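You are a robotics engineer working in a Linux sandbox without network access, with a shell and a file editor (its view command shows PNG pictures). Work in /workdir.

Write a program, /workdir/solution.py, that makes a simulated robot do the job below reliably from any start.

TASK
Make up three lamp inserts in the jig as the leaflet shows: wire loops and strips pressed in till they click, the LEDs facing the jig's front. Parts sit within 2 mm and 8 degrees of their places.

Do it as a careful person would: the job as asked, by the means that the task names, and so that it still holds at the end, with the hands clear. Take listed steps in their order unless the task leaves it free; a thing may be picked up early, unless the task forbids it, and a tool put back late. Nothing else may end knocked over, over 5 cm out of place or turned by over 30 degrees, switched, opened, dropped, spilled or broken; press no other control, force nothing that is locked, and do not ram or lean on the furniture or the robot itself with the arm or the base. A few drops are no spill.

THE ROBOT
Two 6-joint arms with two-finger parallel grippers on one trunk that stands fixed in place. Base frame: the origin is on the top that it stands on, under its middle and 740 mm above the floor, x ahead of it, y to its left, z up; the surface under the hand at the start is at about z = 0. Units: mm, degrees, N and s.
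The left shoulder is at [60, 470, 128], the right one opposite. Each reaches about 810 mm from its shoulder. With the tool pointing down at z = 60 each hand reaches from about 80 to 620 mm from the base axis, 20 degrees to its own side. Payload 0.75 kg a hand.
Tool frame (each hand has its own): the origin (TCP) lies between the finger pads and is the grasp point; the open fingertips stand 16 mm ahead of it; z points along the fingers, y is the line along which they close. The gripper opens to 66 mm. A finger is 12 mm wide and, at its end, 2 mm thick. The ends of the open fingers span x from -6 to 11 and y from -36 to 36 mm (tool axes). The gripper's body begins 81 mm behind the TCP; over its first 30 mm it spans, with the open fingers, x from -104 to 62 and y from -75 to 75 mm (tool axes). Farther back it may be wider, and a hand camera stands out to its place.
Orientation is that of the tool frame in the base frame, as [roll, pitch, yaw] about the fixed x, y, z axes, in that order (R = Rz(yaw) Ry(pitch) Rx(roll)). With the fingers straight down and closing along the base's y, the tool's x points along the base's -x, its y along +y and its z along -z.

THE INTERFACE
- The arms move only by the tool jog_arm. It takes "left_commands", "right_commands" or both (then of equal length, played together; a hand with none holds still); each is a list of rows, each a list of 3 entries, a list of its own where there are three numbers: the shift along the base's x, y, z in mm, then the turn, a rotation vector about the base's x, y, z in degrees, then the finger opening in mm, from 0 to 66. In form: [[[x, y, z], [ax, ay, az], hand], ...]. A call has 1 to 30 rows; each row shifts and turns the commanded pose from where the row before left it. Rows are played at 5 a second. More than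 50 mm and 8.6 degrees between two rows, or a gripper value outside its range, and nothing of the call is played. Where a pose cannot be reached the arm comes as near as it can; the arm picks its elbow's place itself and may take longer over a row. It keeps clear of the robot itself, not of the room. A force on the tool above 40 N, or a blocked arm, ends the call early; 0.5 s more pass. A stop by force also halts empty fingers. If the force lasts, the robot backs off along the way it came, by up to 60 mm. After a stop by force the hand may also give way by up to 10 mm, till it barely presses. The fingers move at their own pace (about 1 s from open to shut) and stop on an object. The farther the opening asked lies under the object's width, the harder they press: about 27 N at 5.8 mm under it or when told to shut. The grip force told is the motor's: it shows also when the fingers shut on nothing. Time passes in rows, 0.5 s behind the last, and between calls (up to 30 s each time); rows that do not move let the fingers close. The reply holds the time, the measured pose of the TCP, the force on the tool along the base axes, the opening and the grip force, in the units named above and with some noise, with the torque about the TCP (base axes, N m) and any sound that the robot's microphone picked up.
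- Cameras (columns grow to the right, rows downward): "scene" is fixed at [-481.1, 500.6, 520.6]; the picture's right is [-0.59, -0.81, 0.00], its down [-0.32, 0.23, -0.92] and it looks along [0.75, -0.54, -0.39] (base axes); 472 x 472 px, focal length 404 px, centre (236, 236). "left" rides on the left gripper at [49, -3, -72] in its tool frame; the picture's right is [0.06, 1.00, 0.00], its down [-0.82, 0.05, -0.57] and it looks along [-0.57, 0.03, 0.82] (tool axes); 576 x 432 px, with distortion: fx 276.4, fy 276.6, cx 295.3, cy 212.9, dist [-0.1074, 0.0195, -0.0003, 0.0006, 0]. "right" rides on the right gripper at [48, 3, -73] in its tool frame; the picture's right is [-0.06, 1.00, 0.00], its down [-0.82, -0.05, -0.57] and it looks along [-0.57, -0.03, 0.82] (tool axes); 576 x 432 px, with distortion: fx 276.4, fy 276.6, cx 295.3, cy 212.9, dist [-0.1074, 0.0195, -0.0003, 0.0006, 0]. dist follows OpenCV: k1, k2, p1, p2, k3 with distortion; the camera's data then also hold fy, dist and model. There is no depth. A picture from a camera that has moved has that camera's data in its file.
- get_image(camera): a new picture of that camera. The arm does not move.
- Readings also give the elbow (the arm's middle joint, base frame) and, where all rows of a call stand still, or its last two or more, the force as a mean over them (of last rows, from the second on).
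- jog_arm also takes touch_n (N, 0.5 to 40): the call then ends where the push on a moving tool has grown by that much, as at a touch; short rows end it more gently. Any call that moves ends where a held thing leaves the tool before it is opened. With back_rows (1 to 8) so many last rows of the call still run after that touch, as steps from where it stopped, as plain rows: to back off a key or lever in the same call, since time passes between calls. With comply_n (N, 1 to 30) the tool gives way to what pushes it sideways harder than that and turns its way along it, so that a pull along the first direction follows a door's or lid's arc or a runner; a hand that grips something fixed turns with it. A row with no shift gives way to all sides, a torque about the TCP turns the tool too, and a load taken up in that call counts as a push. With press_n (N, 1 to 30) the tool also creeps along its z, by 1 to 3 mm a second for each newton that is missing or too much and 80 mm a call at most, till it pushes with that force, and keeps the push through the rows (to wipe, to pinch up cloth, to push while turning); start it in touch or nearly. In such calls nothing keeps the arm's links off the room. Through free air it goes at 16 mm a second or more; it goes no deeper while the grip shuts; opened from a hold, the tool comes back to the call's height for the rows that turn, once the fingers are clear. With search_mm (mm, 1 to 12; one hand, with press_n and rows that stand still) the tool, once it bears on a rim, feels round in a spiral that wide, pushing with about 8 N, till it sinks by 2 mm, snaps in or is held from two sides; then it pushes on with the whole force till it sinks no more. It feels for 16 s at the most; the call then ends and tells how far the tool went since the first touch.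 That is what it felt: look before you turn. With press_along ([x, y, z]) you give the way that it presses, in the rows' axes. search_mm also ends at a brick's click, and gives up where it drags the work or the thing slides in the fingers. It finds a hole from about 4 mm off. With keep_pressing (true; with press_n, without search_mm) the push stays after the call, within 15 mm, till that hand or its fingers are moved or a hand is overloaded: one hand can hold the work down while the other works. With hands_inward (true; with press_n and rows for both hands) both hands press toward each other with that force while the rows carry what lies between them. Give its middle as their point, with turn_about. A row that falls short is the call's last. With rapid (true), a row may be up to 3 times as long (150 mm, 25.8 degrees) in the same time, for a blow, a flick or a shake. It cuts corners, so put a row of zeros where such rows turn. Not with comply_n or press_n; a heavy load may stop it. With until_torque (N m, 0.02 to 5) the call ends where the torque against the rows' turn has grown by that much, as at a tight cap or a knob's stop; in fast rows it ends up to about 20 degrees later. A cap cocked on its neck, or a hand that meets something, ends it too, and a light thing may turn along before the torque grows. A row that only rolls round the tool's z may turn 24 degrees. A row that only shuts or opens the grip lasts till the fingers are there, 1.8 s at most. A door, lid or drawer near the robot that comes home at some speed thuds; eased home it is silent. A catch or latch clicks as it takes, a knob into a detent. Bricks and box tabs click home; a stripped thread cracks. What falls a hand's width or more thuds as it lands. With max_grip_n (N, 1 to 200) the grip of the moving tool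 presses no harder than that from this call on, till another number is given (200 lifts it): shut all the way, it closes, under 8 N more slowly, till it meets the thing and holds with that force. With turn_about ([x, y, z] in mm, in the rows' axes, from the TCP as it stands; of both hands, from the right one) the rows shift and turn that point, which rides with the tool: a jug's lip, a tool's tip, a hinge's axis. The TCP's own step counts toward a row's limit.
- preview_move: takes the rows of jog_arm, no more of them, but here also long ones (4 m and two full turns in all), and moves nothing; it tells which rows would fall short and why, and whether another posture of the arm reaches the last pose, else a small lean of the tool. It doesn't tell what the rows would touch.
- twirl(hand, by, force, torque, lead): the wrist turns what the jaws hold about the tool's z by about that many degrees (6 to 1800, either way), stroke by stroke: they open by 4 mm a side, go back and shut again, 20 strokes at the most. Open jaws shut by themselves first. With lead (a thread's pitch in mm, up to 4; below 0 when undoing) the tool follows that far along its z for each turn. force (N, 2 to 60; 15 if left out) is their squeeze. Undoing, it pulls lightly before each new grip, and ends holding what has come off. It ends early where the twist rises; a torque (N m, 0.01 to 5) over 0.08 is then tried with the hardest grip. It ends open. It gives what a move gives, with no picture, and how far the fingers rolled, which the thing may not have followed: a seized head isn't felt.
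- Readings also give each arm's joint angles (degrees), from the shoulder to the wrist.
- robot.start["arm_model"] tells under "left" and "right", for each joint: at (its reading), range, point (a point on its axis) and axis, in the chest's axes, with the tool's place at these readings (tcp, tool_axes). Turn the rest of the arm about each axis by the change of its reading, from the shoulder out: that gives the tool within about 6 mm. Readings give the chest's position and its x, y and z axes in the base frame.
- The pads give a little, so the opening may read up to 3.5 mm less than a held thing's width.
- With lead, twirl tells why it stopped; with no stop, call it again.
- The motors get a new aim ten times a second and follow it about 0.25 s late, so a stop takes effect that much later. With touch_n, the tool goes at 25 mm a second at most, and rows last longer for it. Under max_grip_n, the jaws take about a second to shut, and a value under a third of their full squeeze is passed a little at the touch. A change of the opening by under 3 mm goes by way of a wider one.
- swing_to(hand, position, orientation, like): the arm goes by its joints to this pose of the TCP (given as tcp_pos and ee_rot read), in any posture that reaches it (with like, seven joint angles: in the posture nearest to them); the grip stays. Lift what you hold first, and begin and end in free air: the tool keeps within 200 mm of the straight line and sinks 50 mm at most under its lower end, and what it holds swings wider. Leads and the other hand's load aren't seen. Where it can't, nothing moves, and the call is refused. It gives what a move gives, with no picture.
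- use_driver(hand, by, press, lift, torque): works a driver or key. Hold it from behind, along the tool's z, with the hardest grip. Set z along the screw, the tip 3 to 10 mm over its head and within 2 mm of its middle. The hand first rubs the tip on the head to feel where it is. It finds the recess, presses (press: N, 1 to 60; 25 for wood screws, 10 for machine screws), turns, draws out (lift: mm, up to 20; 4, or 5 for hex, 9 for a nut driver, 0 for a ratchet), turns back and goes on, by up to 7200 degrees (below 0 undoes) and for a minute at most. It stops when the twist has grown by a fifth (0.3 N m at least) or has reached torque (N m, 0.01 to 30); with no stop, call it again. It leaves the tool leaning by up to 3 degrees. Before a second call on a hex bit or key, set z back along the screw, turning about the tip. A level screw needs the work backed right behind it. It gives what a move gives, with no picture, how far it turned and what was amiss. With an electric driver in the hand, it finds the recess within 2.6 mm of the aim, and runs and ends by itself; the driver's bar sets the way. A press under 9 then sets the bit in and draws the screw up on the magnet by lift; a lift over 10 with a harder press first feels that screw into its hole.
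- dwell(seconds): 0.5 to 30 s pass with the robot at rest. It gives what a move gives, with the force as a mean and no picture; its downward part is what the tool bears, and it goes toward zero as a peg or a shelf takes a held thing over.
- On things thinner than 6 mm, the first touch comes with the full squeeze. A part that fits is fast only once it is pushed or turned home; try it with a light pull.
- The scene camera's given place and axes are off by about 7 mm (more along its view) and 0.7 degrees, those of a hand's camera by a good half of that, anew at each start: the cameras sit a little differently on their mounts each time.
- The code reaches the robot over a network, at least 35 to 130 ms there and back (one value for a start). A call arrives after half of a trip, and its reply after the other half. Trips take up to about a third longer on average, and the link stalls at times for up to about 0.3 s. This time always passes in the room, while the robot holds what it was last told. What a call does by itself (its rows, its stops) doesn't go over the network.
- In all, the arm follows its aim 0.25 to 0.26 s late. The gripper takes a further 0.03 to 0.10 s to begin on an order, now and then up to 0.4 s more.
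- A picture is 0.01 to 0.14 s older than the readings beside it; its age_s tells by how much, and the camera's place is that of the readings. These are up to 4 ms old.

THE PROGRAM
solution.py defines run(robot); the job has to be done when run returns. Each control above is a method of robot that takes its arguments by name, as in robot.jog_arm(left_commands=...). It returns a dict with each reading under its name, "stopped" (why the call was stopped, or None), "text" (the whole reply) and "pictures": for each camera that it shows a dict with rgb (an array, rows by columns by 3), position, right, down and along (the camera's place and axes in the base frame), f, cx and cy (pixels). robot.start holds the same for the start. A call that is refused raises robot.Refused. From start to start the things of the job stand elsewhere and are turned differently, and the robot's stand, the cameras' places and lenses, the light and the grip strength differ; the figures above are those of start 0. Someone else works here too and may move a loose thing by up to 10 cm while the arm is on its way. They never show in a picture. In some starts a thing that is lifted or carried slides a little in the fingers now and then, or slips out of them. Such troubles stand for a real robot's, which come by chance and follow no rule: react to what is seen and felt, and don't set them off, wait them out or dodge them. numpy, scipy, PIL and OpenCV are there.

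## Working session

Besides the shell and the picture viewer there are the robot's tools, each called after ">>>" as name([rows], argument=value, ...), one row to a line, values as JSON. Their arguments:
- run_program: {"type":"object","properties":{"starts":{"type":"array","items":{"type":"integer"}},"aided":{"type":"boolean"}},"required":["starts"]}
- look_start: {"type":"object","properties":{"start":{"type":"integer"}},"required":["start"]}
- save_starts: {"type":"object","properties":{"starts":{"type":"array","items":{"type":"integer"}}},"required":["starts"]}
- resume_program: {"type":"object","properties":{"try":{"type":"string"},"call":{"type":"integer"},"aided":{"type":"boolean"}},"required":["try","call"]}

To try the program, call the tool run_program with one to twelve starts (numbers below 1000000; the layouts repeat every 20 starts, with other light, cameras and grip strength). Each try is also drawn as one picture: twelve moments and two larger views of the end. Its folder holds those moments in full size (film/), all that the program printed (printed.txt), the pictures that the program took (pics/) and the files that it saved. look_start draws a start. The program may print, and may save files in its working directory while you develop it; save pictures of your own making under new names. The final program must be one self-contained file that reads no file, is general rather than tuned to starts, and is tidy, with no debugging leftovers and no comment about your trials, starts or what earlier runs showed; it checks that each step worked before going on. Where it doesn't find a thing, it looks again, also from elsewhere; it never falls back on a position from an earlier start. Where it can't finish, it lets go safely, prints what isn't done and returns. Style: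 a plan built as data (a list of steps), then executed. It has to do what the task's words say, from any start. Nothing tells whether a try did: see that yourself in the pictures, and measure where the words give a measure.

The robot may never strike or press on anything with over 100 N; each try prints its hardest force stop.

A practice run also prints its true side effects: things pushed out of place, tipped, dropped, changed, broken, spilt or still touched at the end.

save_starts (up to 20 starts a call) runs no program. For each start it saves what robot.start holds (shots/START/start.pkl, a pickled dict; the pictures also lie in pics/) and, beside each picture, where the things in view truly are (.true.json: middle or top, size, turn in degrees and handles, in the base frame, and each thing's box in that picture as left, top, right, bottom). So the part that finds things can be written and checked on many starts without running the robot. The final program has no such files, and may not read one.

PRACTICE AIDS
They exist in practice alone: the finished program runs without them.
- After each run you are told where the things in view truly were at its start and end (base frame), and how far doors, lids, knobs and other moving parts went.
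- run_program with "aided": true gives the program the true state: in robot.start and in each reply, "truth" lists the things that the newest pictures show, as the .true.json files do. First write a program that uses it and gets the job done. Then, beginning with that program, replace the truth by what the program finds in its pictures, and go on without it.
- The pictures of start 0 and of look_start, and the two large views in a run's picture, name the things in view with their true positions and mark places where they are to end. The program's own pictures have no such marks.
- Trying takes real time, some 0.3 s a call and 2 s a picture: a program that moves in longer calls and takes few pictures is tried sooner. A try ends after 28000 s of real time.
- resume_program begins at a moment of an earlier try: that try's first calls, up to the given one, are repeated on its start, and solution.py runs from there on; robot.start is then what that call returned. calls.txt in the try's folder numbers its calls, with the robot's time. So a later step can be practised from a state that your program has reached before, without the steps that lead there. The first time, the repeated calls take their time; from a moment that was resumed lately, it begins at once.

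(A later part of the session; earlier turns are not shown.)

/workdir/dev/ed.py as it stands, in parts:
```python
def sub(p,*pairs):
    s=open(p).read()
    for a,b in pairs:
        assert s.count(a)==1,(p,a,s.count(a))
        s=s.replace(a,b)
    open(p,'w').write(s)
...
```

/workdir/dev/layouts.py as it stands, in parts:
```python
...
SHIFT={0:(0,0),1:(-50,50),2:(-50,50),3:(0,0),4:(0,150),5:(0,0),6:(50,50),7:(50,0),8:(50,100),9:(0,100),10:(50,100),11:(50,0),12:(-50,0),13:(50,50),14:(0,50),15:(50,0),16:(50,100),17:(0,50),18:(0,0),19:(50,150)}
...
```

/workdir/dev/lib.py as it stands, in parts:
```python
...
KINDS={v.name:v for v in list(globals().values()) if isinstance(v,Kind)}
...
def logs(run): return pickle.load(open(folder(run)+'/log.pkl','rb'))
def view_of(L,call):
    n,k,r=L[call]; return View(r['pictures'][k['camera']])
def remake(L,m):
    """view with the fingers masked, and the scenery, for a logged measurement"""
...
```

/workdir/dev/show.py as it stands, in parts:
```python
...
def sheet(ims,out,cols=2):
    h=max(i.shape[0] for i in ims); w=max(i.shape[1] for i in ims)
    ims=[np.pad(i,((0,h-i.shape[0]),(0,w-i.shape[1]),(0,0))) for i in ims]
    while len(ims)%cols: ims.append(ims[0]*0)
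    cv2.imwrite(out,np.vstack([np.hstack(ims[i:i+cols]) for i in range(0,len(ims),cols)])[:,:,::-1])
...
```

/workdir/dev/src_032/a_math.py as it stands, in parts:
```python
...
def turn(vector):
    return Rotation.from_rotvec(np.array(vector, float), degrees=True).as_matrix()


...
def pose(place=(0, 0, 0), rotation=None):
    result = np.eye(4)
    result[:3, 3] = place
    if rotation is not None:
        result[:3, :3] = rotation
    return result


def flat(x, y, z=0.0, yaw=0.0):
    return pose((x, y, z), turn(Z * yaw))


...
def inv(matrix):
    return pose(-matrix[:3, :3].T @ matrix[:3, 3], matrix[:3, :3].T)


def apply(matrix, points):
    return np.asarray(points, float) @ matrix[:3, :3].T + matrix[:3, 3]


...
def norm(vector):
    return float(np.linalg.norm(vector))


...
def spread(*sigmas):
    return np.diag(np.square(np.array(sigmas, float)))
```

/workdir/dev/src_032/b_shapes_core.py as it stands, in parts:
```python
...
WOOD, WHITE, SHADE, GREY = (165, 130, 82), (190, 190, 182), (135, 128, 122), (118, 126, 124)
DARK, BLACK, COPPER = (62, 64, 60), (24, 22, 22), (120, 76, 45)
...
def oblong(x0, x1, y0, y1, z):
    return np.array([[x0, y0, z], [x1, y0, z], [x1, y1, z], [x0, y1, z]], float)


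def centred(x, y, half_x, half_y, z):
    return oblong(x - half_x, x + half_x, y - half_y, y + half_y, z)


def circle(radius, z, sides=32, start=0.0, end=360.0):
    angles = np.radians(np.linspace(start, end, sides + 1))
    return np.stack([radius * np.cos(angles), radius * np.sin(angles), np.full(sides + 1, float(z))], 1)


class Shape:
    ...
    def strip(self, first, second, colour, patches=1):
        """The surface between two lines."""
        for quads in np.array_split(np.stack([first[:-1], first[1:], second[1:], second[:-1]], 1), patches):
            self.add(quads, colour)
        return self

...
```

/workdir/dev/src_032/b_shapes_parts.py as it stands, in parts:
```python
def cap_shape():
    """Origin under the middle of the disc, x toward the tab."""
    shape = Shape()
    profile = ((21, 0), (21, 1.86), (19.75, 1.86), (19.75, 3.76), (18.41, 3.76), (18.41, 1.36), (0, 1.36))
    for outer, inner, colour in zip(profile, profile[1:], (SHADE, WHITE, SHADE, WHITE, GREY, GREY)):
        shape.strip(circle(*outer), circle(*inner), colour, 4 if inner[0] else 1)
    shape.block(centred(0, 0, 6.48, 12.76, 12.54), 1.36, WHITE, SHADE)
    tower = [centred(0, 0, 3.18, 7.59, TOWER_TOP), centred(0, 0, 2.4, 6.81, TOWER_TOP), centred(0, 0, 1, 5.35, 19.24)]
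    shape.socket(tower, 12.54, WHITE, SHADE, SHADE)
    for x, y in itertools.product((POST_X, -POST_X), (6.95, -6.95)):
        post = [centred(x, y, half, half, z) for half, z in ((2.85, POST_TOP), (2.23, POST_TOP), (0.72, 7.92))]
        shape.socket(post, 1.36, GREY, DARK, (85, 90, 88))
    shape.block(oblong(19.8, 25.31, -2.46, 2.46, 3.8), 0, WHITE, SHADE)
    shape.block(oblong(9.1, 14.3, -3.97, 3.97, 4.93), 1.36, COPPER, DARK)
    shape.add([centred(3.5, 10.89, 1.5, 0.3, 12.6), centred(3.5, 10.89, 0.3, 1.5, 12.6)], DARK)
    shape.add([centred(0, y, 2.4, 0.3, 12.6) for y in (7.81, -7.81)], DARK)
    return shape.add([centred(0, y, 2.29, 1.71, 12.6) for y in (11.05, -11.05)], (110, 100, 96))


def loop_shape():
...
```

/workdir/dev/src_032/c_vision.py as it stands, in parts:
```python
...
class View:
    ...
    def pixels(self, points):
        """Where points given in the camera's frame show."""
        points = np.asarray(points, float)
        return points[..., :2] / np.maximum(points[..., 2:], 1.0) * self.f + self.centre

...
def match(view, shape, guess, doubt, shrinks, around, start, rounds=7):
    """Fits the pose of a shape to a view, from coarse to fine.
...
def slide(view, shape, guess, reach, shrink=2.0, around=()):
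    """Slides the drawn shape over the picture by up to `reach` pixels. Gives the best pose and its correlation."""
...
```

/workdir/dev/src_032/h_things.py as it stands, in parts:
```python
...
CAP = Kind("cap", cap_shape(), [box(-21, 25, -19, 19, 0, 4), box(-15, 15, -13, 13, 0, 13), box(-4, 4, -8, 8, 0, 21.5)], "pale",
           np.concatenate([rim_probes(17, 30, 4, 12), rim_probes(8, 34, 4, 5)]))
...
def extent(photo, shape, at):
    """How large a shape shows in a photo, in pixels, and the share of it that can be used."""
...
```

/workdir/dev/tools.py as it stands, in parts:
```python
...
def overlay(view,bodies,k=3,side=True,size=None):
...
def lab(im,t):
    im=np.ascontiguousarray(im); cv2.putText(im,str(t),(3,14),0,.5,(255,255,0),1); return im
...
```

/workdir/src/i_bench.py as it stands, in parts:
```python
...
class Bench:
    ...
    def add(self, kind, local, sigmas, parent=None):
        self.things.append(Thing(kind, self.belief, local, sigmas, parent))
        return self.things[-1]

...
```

View /workdir/view/a.png

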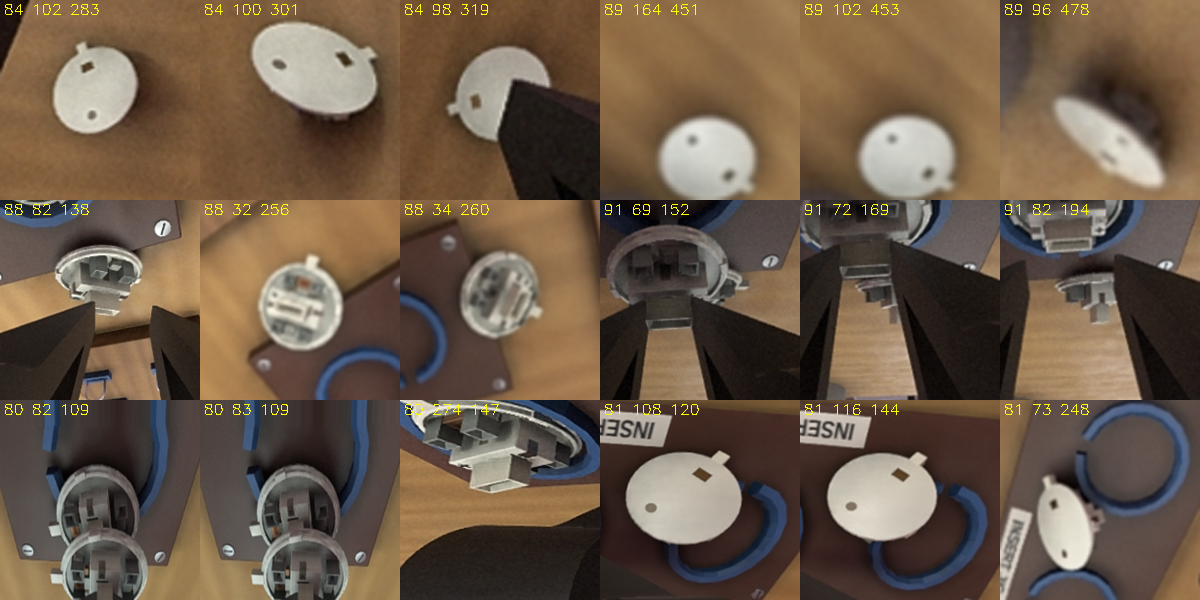

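```bash
cd /workdir && cat > /tmp/e.py <<'EOF'
exec(open('dev/ed.py').read())
sub('src/b_shapes_parts.py',
('''    shape.add([centred(0, y, 2.4, 0.3, 12.6) for y in (7.81, -7.81)], DARK)
''','''    shape.add([centred(0, y, 2.4, 0.3, 12.6) for y in (7.81, -7.81)], DARK)
    shape.strip(circle(0, 0), circle(21, 0), WHITE).add(oblong(20.8, 25.31, -2.46, 2.46, 0)[::-1], WHITE)
    shape.add(centred(13.5, 0, 2.0, 2.0, -0.1)[::-1], COPPER).strip(*(circle(r, -0.1, 8) - X * 13 for r in (0, 1.8)), SHADE)
'''))
EOF
python3 /tmp/e.py; cat > dev/fallen.py <<'EOF'
exec(open('/workdir/dev/lib.py').read())
TILTS=[np.eye(3)]+[turn(turn(Z*way)@X*tilt) for tilt,count in((20,6),(135,8),(160,4)) for way in np.arange(count)*360/count]
def recog(v,camera,near,around,n=6):
    reach=14*v.f/norm(apply(camera,near)); shrink=max(1.0,extent(v,CAP.shape,camera@pose(near))[0]/32)
    slid=[slide(v,CAP.shape,camera@pose(near,turn(Z*yaw)@t)@pose(-4*Z),reach,shrink,around) for t in TILTS for yaw in range(0,360,20)]
    slid.sort(key=lambda e:-e[1])
    sh=(2*max(1,shrink*32/120),max(1,shrink*32/120)) 
    return sorted([(match(v,CAP.shape,g,spread(5,5,5,10,10,10),sh,around,g,12),s) for g,s in slid[:n]],key=lambda e:-e[0].gain)
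def case(run,k,p):
    L,M=logs(run); v=view_of(L,k); m=[m for m in M if m[0]==k]
    camera=inv(v.read); around=[]
    if m:
        m=m[0]; v,_=remake(L,m); items=[(m[1],m[3] if m[5] else m[2])]+m[9]
        jig=[a for n,a in items if n=='jig'][0]; s=int(run[-2:])%20
        camera=jig@inv(flat(269.5+SHIFT[s][0],SHIFT[s][1],12))
        around=[(KINDS[n].shape,a) for n,a in items if n in('jig','ring') and norm(a[:3,3]-apply(camera,p))<(150 if n=='jig' else 70)]
    return v,camera,np.array(p,float),around
if __name__=='__main__':
  ims=[]
  for run,k,p in eval(sys.argv[1]):
    v,camera,p,around=case('033_start%d'%run,k,p); t=time.time(); r=recog(v,camera,p,around)
    print(run,k,round(time.time()-t,1))
    for f,s in r[:4]:
        w=inv(camera)@f.at; print('   ',round(s,2),round(f.score,2),round(f.gain,2),w[:3,3],'z',w[:3,2],'x',w[:3,0])
    ims.append(lab(overlay(v,[(CAP.shape,r[0][0].at)],size=200),f'{run} {k} {r[0][0].gain:.2f}'))
  sheet(ims,'/workdir/view/a.png',3)
EOF
OMP_NUM_THREADS=1 python3 dev/fallen.py "[(81,108,(202,107,26)),(81,116,(202,107,26)),(81,73,(202,107,26)),(84,102,(512,441,15)),(84,100,(512,441,15)),(88,82,(321,-54,15)),(88,32,(321,-54,15)),(88,34,(321,-54,15))]"
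```

```text
81 108 3.0
    0.8 0.85 0.85 [196.36 102.58  31.79] z [ 0.76  0.23 -0.61] x [-0.57  0.69 -0.46]
    0.72 0.8 0.79 [196.38 102.56  31.83] z [ 0.76  0.22 -0.61] x [-0.57 -0.2  -0.79]
    0.7 0.79 0.79 [196.36 102.51  31.88] z [ 0.76  0.23 -0.61] x [-0.16 -0.85 -0.51]
    0.71 0.78 0.78 [196.36 102.54  31.87] z [ 0.76  0.22 -0.61] x [-0.22  0.97  0.09]
81 116 2.7
    0.76 0.83 0.83 [196.27 102.41  32.5 ] z [ 0.76  0.23 -0.61] x [-0.57  0.69 -0.46]
    0.69 0.76 0.76 [196.26 102.36  32.59] z [ 0.76  0.23 -0.61] x [-0.16 -0.84 -0.51]
    0.68 0.77 0.76 [196.28 102.42  32.5 ] z [ 0.76  0.23 -0.61] x [-0.57 -0.21 -0.79]
    0.7 0.76 0.76 [196.29 102.44  32.5 ] z [ 0.76  0.23 -0.61] x [-0.22  0.97  0.08]
81 73 2.3
    0.54 0.78 0.75 [196.88 103.47  30.76] z [ 0.76  0.19 -0.62] x [-0.57  0.64 -0.52]
    0.48 0.68 0.64 [196.72 102.97  30.26] z [ 0.76  0.22 -0.61] x [ 0.39 -0.9   0.17]
    0.49 0.68 0.63 [196.96 102.96  30.37] z [ 0.76  0.2  -0.61] x [-0.58 -0.21 -0.79]
    0.47 0.68 0.63 [196.12 103.27  31.05] z [ 0.78  0.22 -0.58] x [-0.45  0.85 -0.27]
84 102 2.0
    0.63 0.82 0.82 [511.12 441.95  18.92] z [-0.06 -0.59 -0.81] x [-0.93 -0.27  0.26]
    0.64 0.78 0.78 [509.88 439.87  18.44] z [ 0.57  0.33 -0.75] x [-0.65 -0.37 -0.66]
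    0.76 0.78 0.78 [510.05 440.49  19.02] z [ 0.55  0.29 -0.78] x [-0.68 -0.38 -0.62]
    0.67 0.74 0.74 [510.11 440.78  19.3 ] z [ 0.56  0.27 -0.79] x [0.71 0.34 0.62]
84 100 1.8
    0.66 0.71 0.71 [509.36 439.78  16.06] z [ 0.54  0.32 -0.78] x [-0.68 -0.37 -0.63]
    0.55 0.62 0.62 [509.26 439.54  16.16] z [ 0.54  0.34 -0.77] x [ 0.46 -0.88 -0.06]
    0.58 0.62 0.62 [508.99 441.24  17.64] z [ 0.54  0.28 -0.79] x [0.22 0.86 0.45]
    0.61 0.62 0.62 [509.07 441.14  17.42] z [ 0.54  0.28 -0.8 ] x [-0.2  -0.87 -0.44]
88 82 2.3
    0.55 0.56 0.56 [322.97 -46.48   8.61] z [ 0.   -0.41  0.91] x [-0.73 -0.62 -0.28]
    0.59 0.5 0.5 [323.01 -46.48   8.7 ] z [-0.01 -0.4   0.92] x [0.65 0.69 0.31]
    0.5 0.47 0.47 [322.21 -49.69   5.22] z [-0.05 -0.35  0.93] x [-0.59 -0.75 -0.32]
    0.52 0.4 0.4 [322.14 -48.13   8.16] z [ 0.06 -0.38  0.92] x [0.26 0.9  0.35]
88 32 1.9
    0.63 0.88 0.88 [322.66 -47.72   8.33] z [-0.04 -0.4   0.91] x [-0.73 -0.61 -0.3 ]
    0.58 0.54 0.54 [320.5  -50.02  14.91] z [ 0.5   0.31 -0.81] x [-0.62 -0.53 -0.58]
    0.59 0.49 0.49 [321.25 -50.08  15.1 ] z [ 0.02  0.37 -0.93] x [0.15 0.92 0.37]
    0.58 0.49 0.49 [321.24 -50.12  15.14] z [ 0.02  0.37 -0.93] x [-0.15 -0.92 -0.37]
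88 34 1.9
    0.61 0.84 0.84 [322.38 -47.2    8.04] z [ 0.   -0.4   0.91] x [-0.73 -0.62 -0.27]
    0.53 0.76 0.76 [322.44 -47.33   8.13] z [ 0.   -0.39  0.92] x [0.72 0.64 0.27]
    0.51 0.39 0.39 [326.02 -45.95  14.69] z [-0.65 -0.45 -0.62] x [-0.16  0.87 -0.46]
    0.5 0.37 0.37 [325.6  -47.25  15.06] z [-0.66 -0.3  -0.69] x [ 0.65  0.23 -0.72]
```

View /workdir/view/a.png

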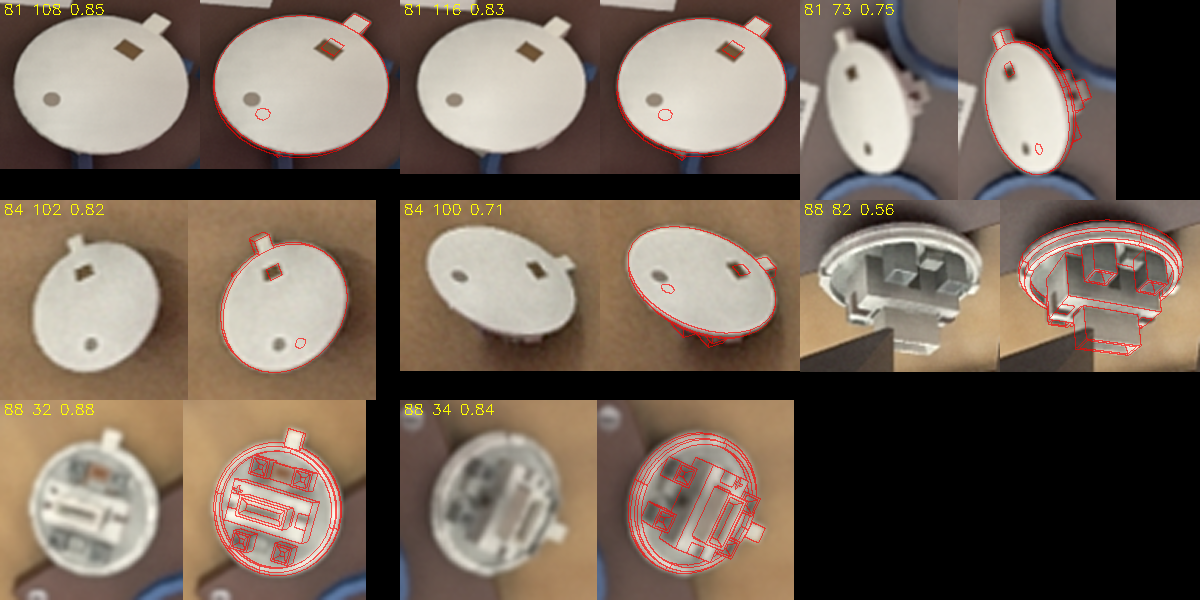

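```bash
cd /workdir && cat > /tmp/f.py <<'EOF'
__name__='x'
exec(open('/workdir/dev/fallen.py').read())
v,camera,p,around=case('033_start81',108,(202,107,26)); f=recog(v,camera,p,around,2)[0][0]
g=np.stack(np.meshgrid(np.arange(-19,19,.1),np.arange(-19,19,.1),[0.],indexing='ij'),-1)[:,:,0]
im=cv2.remap(v.image,v.pixels(apply(f.at,g)).astype(np.float32),None,cv2.INTER_LINEAR)**2*255
l=im.mean(2); inside=np.linalg.norm(g,axis=2)<18.5; top=np.median(l[inside])
for side in(g[...,0]>0,g[...,0]<0):
    m=inside&side; d=m&(l<(top+l[m].min())/2); q=g[d]; print(q.mean(0),q.min(0),q.max(0),im[d].mean(0),top)
EOF
OMP_NUM_THREADS=1 python3 /tmp/f.py; grep -hE "^\[[0-9]+\] cap [0-9]" runs/032*/notes.txt runs/029*/notes.txt | awk '$4>0.55{print $4}' | sort -n | tr '\n' ' '
```

```text
[12.35 -0.09  0.  ] [10.3 -3.1  0. ] [14.4  2.9  0. ] [92.27 70.02 47.29] 180.9572
[-11.47  -4.81   0.  ] [-13.5  -6.9   0. ] [-9.4 -2.7  0. ] [128.41 116.38 101.2 ] 180.9572
0.71 0.74 0.74 0.75 0.75 0.76 0.77 0.77 0.77 0.77 0.77 0.78 0.78 0.78 0.78 0.79 0.79 0.80 0.80 0.80 0.80 0.81 0.81 0.81 0.81 0.81 0.81 0.82 0.82 0.82 0.82 0.82 0.83 0.83 0.83 0.83 0.83 0.83 0.83 0.83 0.83 0.84 0.84 0.84 0.84 0.84 0.84 0.84 0.84 0.84 0.84 0.84 0.85 0.85 0.85 0.85 0.86 0.86 0.86 0.86 0.86 0.87 0.87 0.87 0.87 0.87 0.88 0.88 0.88 0.89 0.89 0.89 0.89 0.90 0.91 
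```

```bash
cd /workdir; ls; ls src dev; wc -l src/*; cat dev/build.sh; cat dev/exp.sh
```

```text
__pycache__
dev
pics
runs
shots
solution.py
src
start0
survey.py
view
dev:
base.py
blk.py
build.sh
capposes.pkl
drop.py
e1.py
e10.py
e11.py
e12.py
e13.py
e2.py
e3.py
e4.py
e5.py
e6.py
e7.py
e8.py
e9.py
ed.py
exp.sh
fallen.py
fixposes.pkl
gain.py
gain_029_start41.pkl
gain_029_start50.pkl
gainf_029_start42.pkl
gainf_029_start49.pkl
hard.py
hard2.py
harness.py
kin.py
layouts.py
lib.py
models.py
mount4.pkl
n.sh
o.sh
obs.pkl
p.sh
p1.py
pics.py
pinch.py
pops.py
raw.py
raw_head.py
rec.py
seen.py
show.py
src_021
src_027
src_029
src_032
synth.py
tools.py

src:
a_math.py
b_shapes_core.py
b_shapes_parts.py
c_vision.py
d_kinematics.py
e_room.py
f_belief.py
g_arm.py
h_things.py
i_bench.py
j_grasps.py
k_work.py
    65 src/a_math.py
    69 src/b_shapes_core.py
   109 src/b_shapes_parts.py
   248 src/c_vision.py
    57 src/d_kinematics.py
   154 src/e_room.py
    72 src/f_belief.py
   263 src/g_arm.py
   156 src/h_things.py
   338 src/i_bench.py
   113 src/j_grasps.py
   443 src/k_work.py
  2087 total
#!/bin/bash
# build.sh LAST LOUD [RESUME]
cd /workdir; { cat src/*.py; echo; echo "LAST, LOUD, RESUME = ${1:-99}, ${2:-0}, '${3}'"; cat dev/harness.py; } > solution.py; python3 -m py_compile solution.py
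#!/bin/bash
cd /workdir; { cat src/*.py; echo; echo "LAST, LOUD, RESUME = 99, ${2:-0}, '${3}'"; cat dev/harness.py dev/$1; } > solution.py; python3 -m py_compile solution.py
```

```bash
cd /workdir; cat src/a_math.py src/b_shapes_core.py src/b_shapes_parts.py
```

```text
import contextlib
import itertools
import re
from functools import cached_property

import cv2
import numpy as np
from scipy.optimize import least_squares
from scipy.spatial.transform import Rotation

# ---------------------------------------------------------------- poses (4 x 4 matrices; mm and degrees)

X, Y, Z = np.eye(3)


def turn(vector):
    return Rotation.from_rotvec(np.array(vector, float), degrees=True).as_matrix()


def turn_of(matrix):
    return Rotation.from_matrix(matrix[:3, :3]).as_rotvec(degrees=True)


def pose(place=(0, 0, 0), rotation=None):
    result = np.eye(4)
    result[:3, 3] = place
    if rotation is not None:
        result[:3, :3] = rotation
    return result


def flat(x, y, z=0.0, yaw=0.0):
    return pose((x, y, z), turn(Z * yaw))


def nudge(twist):
    return pose(twist[:3], turn(twist[3:]))


def twist_of(matrix):
    return np.r_[matrix[:3, 3], turn_of(matrix)]


def inv(matrix):
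    return pose(-matrix[:3, :3].T @ matrix[:3, 3], matrix[:3, :3].T)


def apply(matrix, points):
    return np.asarray(points, float) @ matrix[:3, :3].T + matrix[:3, 3]


def yaw_of(matrix):
    return np.degrees(np.arctan2(matrix[1, 0], matrix[0, 0]))


def norm(vector):
    return float(np.linalg.norm(vector))


def wrap(angle, period=360.0):
    return (angle + period / 2) % period - period / 2


def spread(*sigmas):
    return np.diag(np.square(np.array(sigmas, float)))


# ---------------------------------------------------------------- shapes of the parts and fixtures

WOOD, WHITE, SHADE, GREY = (165, 130, 82), (190, 190, 182), (135, 128, 122), (118, 126, 124)
DARK, BLACK, COPPER = (62, 64, 60), (24, 22, 22), (120, 76, 45)
BLUE, NAVY, PLATE, BOARD = (55, 80, 125), (26, 42, 72), (78, 58, 54), (100, 75, 46)
STEEL, RUST = (135, 140, 160), (105, 48, 28)

BOARD_TOP, POST_X, POST_TOP, TOWER_TOP, STRIP_LENGTH = 12.0, 11.92, 9.74, 21.2, 288.0
RINGS = [flat(0, y, 0, 180) for y in (-90, 0, 90)]
LOOP_HOLDERS = [flat(x, y, 0, 90) for x in (-26, 26) for y in (-45, 0, 45)]
STRIP_HOLDERS = [flat(0, y, 0, 180) for y in (58, 0, -58)]


def oblong(x0, x1, y0, y1, z):
    return np.array([[x0, y0, z], [x1, y0, z], [x1, y1, z], [x0, y1, z]], float)


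def centred(x, y, half_x, half_y, z):
    return oblong(x - half_x, x + half_x, y - half_y, y + half_y, z)


def circle(radius, z, sides=32, start=0.0, end=360.0):
    angles = np.radians(np.linspace(start, end, sides + 1))
    return np.stack([radius * np.cos(angles), radius * np.sin(angles), np.full(sides + 1, float(z))], 1)


class Shape:
    """Quads, anticlockwise from outside, in patches of one colour each. What lies over `height` isn't matched."""

    def __init__(self, height=np.inf):
        self.height = height
        self.quads, self.patch, self.colours = np.zeros((0, 4, 3)), np.zeros(0, int), np.zeros((0, 3))

    @property
    def corners(self):
        return self.quads[self.quads[..., 2] <= self.height]

    def add(self, quads, colour):
        quads = np.reshape(quads, (-1, 4, 3))
        self.patch = np.r_[self.patch, np.full(len(quads), len(self.colours))]
        self.quads, self.colours = np.concatenate([self.quads, quads]), np.vstack([self.colours, colour])
        return self

    def strip(self, first, second, colour, patches=1):
        """The surface between two lines."""
        for quads in np.array_split(np.stack([first[:-1], first[1:], second[1:], second[:-1]], 1), patches):
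            self.add(quads, colour)
        return self

    def sleeve(self, first, second, colour, patches=4):
        """The surface between two closed outlines."""
        return self.strip(np.vstack([first, first[:1]]), np.vstack([second, second[:1]]), colour, patches)

    def block(self, top, foot, colour, side):
        return self.add(top, colour).sleeve(top * [1, 1, 0] + Z * foot, top, side)

    def socket(self, outlines, foot, colour, side, funnel):
        """A post with a funnelled hole, from the outlines of its top, its mouth and its throat."""
        top, mouth, throat = outlines
        self.sleeve(top * [1, 1, 0] + Z * foot, top, side).sleeve(top, mouth, colour, 1)
        return self.sleeve(mouth, throat, funnel).add(throat, DARK)

    def join(self, other, at):
        self.patch = np.r_[self.patch, other.patch + len(self.colours)]
        self.quads = np.concatenate([self.quads, apply(at, other.quads)])
        self.colours = np.vstack([self.colours, other.colours])
        return self


def cap_shape():
    """Origin under the middle of the disc, x toward the tab."""
    shape = Shape()
    profile = ((21, 0), (21, 1.86), (19.75, 1.86), (19.75, 3.76), (18.41, 3.76), (18.41, 1.36), (0, 1.36))
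    for outer, inner, colour in zip(profile, profile[1:], (SHADE, WHITE, SHADE, WHITE, GREY, GREY)):
        shape.strip(circle(*outer), circle(*inner), colour, 4 if inner[0] else 1)
    shape.block(centred(0, 0, 6.48, 12.76, 12.54), 1.36, WHITE, SHADE)
    tower = [centred(0, 0, 3.18, 7.59, TOWER_TOP), centred(0, 0, 2.4, 6.81, TOWER_TOP), centred(0, 0, 1, 5.35, 19.24)]
    shape.socket(tower, 12.54, WHITE, SHADE, SHADE)
    for x, y in itertools.product((POST_X, -POST_X), (6.95, -6.95)):
        post = [centred(x, y, half, half, z) for half, z in ((2.85, POST_TOP), (2.23, POST_TOP), (0.72, 7.92))]
        shape.socket(post, 1.36, GREY, DARK, (85, 90, 88))
    shape.block(oblong(19.8, 25.31, -2.46, 2.46, 3.8), 0, WHITE, SHADE)
    shape.block(oblong(9.1, 14.3, -3.97, 3.97, 4.93), 1.36, COPPER, DARK)
    shape.add([centred(3.5, 10.89, 1.5, 0.3, 12.6), centred(3.5, 10.89, 0.3, 1.5, 12.6)], DARK)
    shape.add([centred(0, y, 2.4, 0.3, 12.6) for y in (7.81, -7.81)], DARK)
    shape.strip(circle(0, 0), circle(21, 0), WHITE).add(oblong(20.8, 25.31, -2.46, 2.46, 0)[::-1], WHITE)
    shape.add(centred(13.5, 0, 2.0, 2.0, -0.1)[::-1], COPPER).strip(*(circle(r, -0.1, 8) - X * 13 for r in (0, 1.8)), SHADE)
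    return shape.add([centred(0, y, 2.29, 1.71, 12.6) for y in (11.05, -11.05)], (110, 100, 96))


def loop_shape():
    """Origin between the tips of the pins, z up, y from leg to leg."""
    def wire(path, radius):
        along = np.gradient(path, axis=0)
        across = np.cross(along / np.linalg.norm(along, axis=1, keepdims=True), X)
        section = circle(radius, 0, 8)[None]
        rings = path[:, None] + section[..., :1] * X + section[..., 1:2] * across[:, None]
        return np.stack([rings[:-1, :-1], rings[:-1, 1:], rings[1:, 1:], rings[1:, :-1]], 2)

    arch = [(0, 7.05 * x, 17.36 + 6.68 * y) for x, y, _ in circle(1, 0, 10, 0, 180)]
    body = wire(np.array([(0, 7.05, 5), (0, 7.05, 16.4), *arch, (0, -7.05, 16.4), (0, -7.05, 5)]), 0.95)
    shape = Shape()
    for part in np.split(body, (2, 5, 9, 12)):
        shape.add(part, (185, 183, 180))
    for y in (7.05, -7.05):
        shape.add(wire(np.array([(0, y, 0), (0, y, 5.0)]), 0.5), (110, 105, 100))
    return shape


def strip_shape():
    """Origin in the middle of the lower end, z up, the LEDs toward x."""
    shape, heights = Shape(100), np.linspace(0, STRIP_LENGTH, 25)[:, None] * Z
    edges = [corner + heights for corner in centred(0, 0, 0.5, 5, 0)]
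    for first, second, colour in zip(edges, np.roll(edges, -1, 0), (RUST, STEEL, RUST, RUST)):
        shape.strip(second, first, colour, 8)
    face = pose(X * 0.7, turn(Y * 90))
    shape.add(apply(face, [centred(-15.3, y, 1.0, 1.0, 0) for y in (2.5, -2.5)]), (150, 125, 110))
    shape.add(apply(face, [centred(-25.8, -0.8, 2.2, 0.9, 0), centred(-25.8, 2.8, 2.2, 0.6, 0)]), (70, 70, 80))
    return shape.add(apply(face, [centred(-z, 0, 1.7, 1.6, 0) for z in np.arange(50, 280, 28.0)]), (175, 170, 120))


def ring_shape():
    """Origin in the middle, on the plate; the gap is toward x."""
    def outline(radius, z):
        line = circle(radius, z, 17, 10, 350)
        line[[0, -1], 1] = 3.84, -3.84
        return line

    lines = [outline(*corner) for corner in ((27.2, 0), (27.2, 6.48), (23.53, 6.48), (21.59, 4.04), (21.59, 0))]
    ring = Shape()
    for outer, inner, colour, patches in zip(lines, lines[1:], (NAVY, BLUE, BLUE, NAVY), (4, 2, 6, 4)):
        ring.strip(outer, inner, colour, patches)
    return ring.add([lines[n][0] for n in (0, 1, 2, 4)], NAVY).add([lines[n][-1] for n in (4, 2, 1, 0)], NAVY)


def plate_shape():
    """The jig without its rings. Origin in the middle one, on the plate; the front is toward -x."""
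    front, back = (np.linspace((x, -139.8, 0), (x, 139.8, 0), 15) for x in (-52, 43.7))
    rim = np.vstack([back, front[::-1]])
    shape = Shape().strip(back, front, PLATE, 3).sleeve(rim - Z * BOARD_TOP, rim, (40, 25, 20), 6)
    return shape.add(oblong(-48.6, -37.4, -48.2, 48.2, 0.2), (170, 168, 160))


def rack_shape(board, holder, slot, height, seats):
    """Origin in the middle of the board's top."""
    shape = Shape().block(centred(0, 0, *board, 0), -BOARD_TOP, BOARD, (60, 42, 22))
    top, mouth = centred(0, 0, *holder, height), centred(0, 0, *slot, height)
    for seat in seats:
        shape.join(Shape().sleeve(top * [1, 1, 0], top, (36, 54, 90)).sleeve(top, mouth, BLUE, 1).add(mouth, NAVY), seat)
    return shape


def finger_shape(opening):
    """Both fingers, in the tool's frame."""
    tip, middle = oblong(-1.3, 8.6, 0, 2, 16), oblong(-16.2, 16.7, 4.1, 20, -25)
    root, carriage = oblong(-27, 25, 7, 25, -55), oblong(-27, 25, 7, 25, -75)
    finger = Shape().add(tip, BLACK).sleeve(middle, tip, BLACK).sleeve(root, middle, BLACK).sleeve(carriage, root, BLACK)
    shape = Shape().join(finger, pose(Y * opening / 2))
    finger.quads = (finger.quads * [1, -1, 1])[:, ::-1]
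    return shape.join(finger, pose(-Y * opening / 2))


def finger_edges(opening):
    """Points on the edges that a hand's camera sees as the outline of its fingers, and those edges' directions."""
    edges = (((16.74, 20.05, -25), (8.57, 2.05, 16), 24), ((7.7, 0, 16), (-0.4, 0, 16), 5), ((-1.28, -0.09, 16), (-21.65, 5.61, -40), 24))
    points, directions = [], []
    for sign, (first, last, count) in itertools.product((1, -1), edges):
        line = (np.linspace(first, last, count + 2)[1:-1] + Y * opening / 2) * [1, sign, 1]
        points.append(line)
        directions.append(np.gradient(line, axis=0) * sign)
    return np.concatenate(points), np.concatenate(directions)


def leaflet_shape():
    """Origin in the middle of the face's lower edge; it faces -x and leans back."""
    return Shape().join(Shape().add(oblong(0, 297, -210, 210, 0), WHITE), pose(rotation=turn(Y * -63)))
```

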